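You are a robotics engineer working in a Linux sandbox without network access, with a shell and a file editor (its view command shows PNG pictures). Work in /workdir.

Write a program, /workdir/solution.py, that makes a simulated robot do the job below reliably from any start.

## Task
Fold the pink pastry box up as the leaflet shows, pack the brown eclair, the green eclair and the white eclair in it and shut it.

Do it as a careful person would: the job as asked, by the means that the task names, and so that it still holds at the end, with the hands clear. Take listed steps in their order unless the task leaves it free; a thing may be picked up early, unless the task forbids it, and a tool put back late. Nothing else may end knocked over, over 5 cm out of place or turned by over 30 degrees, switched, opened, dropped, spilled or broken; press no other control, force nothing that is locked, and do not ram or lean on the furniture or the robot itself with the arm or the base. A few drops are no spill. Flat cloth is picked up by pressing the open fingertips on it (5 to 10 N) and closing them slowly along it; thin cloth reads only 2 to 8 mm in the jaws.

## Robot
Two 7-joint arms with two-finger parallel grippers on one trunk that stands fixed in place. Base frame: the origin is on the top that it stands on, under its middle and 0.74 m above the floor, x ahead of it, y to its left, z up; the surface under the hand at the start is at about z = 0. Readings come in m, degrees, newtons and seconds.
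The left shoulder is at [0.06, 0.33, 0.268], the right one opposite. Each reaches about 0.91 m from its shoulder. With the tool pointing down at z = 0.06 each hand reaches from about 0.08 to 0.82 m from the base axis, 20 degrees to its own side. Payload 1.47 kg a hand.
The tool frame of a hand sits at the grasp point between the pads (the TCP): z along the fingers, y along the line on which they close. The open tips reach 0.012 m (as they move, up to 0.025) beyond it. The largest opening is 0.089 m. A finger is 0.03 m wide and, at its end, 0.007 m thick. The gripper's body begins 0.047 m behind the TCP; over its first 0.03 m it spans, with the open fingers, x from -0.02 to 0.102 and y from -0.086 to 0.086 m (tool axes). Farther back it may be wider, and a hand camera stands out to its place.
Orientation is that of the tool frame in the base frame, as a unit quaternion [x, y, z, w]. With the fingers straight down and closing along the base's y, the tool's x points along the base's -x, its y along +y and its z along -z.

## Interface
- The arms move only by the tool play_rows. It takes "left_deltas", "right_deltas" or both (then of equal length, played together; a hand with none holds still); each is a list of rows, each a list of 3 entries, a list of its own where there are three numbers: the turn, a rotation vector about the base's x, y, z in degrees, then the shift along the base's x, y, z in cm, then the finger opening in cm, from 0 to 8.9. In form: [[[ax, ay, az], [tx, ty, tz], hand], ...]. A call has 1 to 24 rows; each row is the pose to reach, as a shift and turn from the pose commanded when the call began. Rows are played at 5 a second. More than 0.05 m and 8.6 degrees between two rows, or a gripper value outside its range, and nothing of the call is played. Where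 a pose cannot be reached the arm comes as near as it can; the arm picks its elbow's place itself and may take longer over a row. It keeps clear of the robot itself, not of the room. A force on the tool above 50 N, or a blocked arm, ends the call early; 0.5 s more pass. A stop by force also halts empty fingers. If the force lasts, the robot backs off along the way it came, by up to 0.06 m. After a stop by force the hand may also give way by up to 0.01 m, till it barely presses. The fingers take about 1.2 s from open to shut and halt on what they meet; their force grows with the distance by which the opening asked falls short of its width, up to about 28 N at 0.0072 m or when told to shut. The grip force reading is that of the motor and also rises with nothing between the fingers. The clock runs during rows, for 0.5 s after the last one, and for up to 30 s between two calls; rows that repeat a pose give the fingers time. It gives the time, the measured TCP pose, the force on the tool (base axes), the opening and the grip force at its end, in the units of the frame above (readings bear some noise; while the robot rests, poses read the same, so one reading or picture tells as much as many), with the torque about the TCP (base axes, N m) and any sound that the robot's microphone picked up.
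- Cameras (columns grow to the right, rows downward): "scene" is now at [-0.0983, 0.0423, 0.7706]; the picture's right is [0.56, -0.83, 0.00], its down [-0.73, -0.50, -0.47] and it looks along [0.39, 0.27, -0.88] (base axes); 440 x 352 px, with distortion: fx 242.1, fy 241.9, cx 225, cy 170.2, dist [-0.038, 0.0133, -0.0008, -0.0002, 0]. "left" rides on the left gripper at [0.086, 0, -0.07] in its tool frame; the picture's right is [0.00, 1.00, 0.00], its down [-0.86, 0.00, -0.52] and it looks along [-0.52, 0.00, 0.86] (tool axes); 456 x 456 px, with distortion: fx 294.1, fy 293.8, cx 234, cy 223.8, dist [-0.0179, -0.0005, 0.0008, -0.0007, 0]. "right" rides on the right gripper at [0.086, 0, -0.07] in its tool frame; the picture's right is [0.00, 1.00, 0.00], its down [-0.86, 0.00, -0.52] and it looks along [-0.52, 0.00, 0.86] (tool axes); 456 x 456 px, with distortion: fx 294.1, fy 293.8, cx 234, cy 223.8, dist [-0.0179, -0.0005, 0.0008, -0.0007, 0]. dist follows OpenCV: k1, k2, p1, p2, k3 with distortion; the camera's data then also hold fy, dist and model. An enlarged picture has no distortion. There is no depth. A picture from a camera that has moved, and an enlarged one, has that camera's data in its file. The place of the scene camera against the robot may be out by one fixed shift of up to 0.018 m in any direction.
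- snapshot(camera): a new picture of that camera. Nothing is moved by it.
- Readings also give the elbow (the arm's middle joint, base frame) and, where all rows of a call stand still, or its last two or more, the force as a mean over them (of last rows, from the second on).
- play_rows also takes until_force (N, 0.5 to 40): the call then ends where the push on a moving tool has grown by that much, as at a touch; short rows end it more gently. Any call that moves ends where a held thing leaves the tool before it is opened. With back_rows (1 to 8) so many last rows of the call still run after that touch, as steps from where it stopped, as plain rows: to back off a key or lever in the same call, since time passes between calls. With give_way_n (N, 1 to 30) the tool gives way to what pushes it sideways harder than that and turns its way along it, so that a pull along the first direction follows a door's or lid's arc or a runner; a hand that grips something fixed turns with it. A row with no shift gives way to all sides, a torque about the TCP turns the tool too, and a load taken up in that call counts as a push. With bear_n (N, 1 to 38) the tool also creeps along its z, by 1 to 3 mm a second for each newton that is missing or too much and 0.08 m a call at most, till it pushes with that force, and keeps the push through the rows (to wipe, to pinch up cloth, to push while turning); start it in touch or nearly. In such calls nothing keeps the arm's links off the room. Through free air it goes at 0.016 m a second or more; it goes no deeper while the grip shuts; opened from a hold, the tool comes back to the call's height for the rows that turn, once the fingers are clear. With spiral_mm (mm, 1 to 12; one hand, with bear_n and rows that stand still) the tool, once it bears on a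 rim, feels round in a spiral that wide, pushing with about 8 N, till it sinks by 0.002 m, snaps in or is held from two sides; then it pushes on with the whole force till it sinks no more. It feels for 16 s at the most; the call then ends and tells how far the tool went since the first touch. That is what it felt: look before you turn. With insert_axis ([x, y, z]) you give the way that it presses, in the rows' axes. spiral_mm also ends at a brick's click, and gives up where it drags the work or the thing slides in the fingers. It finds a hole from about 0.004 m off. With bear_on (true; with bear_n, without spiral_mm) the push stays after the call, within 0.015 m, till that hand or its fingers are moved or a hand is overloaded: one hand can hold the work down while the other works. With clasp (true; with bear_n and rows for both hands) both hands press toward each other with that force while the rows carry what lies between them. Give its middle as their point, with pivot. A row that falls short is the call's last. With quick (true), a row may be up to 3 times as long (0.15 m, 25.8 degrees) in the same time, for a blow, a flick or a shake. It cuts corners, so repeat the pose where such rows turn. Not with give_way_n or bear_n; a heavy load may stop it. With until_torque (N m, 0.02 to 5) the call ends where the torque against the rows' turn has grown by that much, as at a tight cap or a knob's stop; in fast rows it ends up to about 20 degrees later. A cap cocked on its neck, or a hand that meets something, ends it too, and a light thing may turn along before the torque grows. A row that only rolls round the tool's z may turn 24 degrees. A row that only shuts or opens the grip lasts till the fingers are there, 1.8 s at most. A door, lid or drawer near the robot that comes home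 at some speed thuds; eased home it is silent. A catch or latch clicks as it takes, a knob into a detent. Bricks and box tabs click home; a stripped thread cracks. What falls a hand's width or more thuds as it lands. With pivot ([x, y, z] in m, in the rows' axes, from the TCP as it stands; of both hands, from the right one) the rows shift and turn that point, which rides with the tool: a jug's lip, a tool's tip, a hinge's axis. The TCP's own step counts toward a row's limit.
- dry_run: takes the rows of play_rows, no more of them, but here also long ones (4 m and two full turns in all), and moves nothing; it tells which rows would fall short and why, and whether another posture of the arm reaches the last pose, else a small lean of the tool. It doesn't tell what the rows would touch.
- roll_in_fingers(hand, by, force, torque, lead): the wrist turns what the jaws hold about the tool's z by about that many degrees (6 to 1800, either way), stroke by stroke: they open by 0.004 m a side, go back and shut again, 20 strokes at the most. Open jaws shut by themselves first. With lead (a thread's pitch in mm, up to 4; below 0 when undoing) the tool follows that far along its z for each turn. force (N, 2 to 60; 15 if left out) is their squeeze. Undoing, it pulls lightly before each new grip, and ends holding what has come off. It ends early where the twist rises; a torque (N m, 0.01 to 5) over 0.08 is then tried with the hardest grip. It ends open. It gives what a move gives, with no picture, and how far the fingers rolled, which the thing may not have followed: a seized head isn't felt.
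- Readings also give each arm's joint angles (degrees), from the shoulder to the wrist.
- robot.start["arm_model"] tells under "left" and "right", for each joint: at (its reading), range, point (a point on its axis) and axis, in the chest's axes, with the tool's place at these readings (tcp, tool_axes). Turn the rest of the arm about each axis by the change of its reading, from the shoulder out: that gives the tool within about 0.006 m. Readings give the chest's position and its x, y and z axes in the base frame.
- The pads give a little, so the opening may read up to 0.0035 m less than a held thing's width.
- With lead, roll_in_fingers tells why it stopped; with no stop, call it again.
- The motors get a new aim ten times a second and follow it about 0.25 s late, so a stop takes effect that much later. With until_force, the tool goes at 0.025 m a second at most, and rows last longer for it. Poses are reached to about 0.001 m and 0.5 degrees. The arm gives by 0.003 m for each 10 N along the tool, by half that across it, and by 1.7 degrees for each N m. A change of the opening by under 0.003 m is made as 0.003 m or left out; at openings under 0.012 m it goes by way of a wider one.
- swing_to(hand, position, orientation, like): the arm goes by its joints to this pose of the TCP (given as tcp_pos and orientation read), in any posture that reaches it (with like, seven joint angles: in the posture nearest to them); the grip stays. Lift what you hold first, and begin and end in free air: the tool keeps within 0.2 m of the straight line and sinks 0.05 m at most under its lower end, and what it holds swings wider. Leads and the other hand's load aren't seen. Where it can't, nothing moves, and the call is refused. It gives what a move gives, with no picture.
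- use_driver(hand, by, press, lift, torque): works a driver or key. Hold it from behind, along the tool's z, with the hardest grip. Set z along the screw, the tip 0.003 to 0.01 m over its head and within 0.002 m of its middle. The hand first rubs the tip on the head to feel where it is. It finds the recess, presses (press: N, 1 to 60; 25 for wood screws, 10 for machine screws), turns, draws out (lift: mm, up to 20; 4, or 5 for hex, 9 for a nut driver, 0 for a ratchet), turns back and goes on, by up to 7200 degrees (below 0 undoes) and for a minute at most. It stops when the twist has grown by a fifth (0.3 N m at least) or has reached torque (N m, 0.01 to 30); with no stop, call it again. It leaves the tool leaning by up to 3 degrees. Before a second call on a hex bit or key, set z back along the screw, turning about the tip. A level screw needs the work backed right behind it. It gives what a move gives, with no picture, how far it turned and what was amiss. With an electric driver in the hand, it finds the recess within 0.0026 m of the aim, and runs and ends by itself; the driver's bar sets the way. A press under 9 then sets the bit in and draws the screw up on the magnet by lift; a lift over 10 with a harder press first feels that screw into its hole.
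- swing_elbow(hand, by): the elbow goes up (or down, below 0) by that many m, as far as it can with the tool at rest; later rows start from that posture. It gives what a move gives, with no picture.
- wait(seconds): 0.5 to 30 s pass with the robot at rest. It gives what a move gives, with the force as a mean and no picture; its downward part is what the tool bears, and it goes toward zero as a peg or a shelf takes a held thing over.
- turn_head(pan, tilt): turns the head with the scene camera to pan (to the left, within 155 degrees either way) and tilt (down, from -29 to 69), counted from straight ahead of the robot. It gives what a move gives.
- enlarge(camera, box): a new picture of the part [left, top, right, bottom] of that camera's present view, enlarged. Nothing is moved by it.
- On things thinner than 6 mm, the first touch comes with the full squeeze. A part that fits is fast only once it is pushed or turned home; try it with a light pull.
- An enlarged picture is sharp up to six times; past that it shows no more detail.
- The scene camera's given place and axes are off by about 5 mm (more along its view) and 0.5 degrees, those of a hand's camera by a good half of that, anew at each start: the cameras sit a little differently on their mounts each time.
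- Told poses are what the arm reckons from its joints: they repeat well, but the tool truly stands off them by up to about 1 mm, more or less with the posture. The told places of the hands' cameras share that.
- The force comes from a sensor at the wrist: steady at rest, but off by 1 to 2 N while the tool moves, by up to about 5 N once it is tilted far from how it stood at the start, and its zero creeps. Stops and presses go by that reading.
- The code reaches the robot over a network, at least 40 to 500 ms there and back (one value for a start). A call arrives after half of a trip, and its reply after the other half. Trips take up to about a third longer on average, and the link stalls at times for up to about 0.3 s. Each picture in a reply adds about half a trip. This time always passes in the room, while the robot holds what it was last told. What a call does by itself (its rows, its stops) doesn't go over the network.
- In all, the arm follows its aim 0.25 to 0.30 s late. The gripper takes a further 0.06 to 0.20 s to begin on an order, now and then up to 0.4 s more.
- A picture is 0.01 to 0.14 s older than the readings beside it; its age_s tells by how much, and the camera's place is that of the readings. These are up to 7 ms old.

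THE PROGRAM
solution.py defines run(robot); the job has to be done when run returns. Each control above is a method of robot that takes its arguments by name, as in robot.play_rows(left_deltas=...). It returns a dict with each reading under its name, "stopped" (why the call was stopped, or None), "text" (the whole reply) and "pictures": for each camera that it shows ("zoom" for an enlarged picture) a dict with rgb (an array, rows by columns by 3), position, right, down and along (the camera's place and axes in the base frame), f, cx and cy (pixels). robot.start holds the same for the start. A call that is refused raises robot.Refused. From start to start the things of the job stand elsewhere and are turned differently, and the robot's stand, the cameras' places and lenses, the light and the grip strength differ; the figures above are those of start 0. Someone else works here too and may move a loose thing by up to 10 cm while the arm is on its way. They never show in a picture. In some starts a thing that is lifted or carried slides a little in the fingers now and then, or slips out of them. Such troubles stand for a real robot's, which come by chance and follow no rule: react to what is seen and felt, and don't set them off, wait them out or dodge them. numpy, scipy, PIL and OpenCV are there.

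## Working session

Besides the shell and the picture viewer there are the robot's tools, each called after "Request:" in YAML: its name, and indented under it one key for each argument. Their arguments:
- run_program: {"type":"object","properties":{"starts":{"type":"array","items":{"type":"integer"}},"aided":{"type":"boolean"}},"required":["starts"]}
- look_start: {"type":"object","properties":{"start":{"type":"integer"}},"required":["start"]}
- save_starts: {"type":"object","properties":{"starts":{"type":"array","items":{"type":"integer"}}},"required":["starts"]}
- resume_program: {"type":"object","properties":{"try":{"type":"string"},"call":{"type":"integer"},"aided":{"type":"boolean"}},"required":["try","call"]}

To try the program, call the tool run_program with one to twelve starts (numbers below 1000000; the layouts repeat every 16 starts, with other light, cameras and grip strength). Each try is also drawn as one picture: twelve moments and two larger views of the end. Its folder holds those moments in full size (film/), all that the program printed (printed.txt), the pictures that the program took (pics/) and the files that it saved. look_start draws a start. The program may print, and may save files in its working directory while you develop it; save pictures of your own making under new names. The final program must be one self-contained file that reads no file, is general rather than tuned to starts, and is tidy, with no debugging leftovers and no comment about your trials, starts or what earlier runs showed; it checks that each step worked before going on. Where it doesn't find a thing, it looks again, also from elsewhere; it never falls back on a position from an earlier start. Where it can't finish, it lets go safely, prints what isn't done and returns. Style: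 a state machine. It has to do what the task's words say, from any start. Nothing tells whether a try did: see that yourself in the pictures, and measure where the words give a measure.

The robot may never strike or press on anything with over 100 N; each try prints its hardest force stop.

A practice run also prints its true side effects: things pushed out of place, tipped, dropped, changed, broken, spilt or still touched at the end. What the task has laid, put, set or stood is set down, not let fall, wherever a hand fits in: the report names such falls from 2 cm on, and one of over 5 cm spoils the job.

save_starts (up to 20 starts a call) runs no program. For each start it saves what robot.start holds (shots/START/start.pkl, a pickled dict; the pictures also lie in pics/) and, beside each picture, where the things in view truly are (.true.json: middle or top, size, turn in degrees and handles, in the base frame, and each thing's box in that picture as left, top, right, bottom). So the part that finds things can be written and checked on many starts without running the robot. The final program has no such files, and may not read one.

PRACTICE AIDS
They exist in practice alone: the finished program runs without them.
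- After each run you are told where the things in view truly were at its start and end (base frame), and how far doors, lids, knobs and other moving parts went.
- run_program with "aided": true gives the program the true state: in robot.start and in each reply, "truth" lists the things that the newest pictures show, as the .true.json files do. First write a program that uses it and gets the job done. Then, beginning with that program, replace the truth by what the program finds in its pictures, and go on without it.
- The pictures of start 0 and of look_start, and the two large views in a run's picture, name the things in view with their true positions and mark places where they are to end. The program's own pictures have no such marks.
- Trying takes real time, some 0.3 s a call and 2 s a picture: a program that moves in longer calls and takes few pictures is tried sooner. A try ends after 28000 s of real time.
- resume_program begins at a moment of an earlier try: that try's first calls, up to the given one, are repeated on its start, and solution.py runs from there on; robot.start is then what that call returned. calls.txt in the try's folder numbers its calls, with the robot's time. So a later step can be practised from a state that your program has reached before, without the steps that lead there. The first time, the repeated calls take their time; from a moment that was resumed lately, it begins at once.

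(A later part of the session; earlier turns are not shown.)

View /workdir/view/a.png

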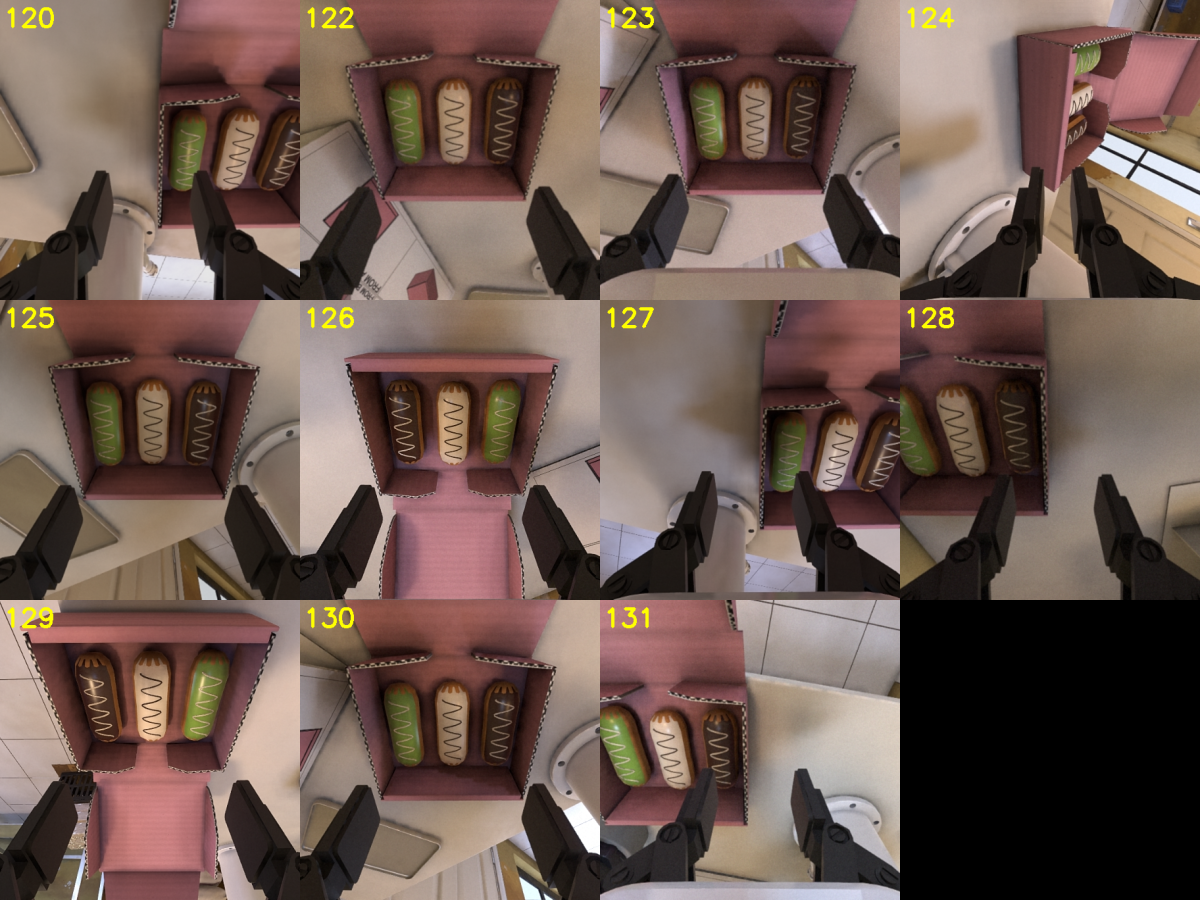

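```bash
cd /workdir && sed -n 1,30p solution.py; grep -n "print(" solution.py; grep -niE "trial|earlier|debug|todo|layout|start [0-9]|practice|aided" solution.py; python3 -m pyflakes solution.py 2>&1 | head; python3 - <<'E'
import ast,re,collections
s=open('/workdir/solution.py').read();t=ast.parse(s);c=collections.Counter(re.findall(r'\w+',s))
names=[n.name for n in ast.walk(t) if isinstance(n,(ast.FunctionDef,ast.ClassDef))]+[n.id for n in ast.walk(t) if isinstance(n,ast.Name) and isinstance(n.ctx,ast.Store)]+[a.asname or a.name for n in ast.walk(t) if isinstance(n,(ast.Import,ast.ImportFrom)) for a in n.names]
print('used once:',sorted({n for n in names if c[n]==1}))
E
```

```text
"""Folds the pastry box as its leaflet shows, packs the three eclairs and shuts the lid."""
import contextlib
import copy
import enum
import functools
import itertools
import re

import cv2
import numpy as np
from scipy import ndimage
from scipy.spatial import ConvexHull
from scipy.spatial.transform import Rotation

HANDS = ("left", "right")
OTHER = {"left": "right", "right": "left"}
SIDES = (("left", -1), ("right", 1))
X, Y, Z = np.eye(3)
RANDOM = np.random.default_rng(0)


class Trouble(Exception):
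    """A step did not go as it should; the state machine decides what follows."""


class Refusal(Trouble):
    """A move cannot be made; nothing has been touched."""


# ---------------------------------------------------------------- geometry
2301:        print("Not done: " + ", ".join(undone) if undone else "The box is folded, packed and shut.")
2304:        print(f"{state.name}: {trouble}")
1890:                trials, cuts = np.tile(best.state, (41, 1)), family[RIM_PANEL] & RIM_IS_CUT
1892:                trials[1:, i] = np.linspace(max(least, -24), 132, 40)
1893:                found, expected = np.stack([edge_counts(views, trial, 0.004, cuts) for trial in trials], 1)
1896:                    best = max(best, self.fit(views, trials[k], spread), key=lambda fit: fit.score)
python3.13: No module named pyflakes
used once: ['find_eclair', 'recover', 'restore', 'retire', 'review']
```

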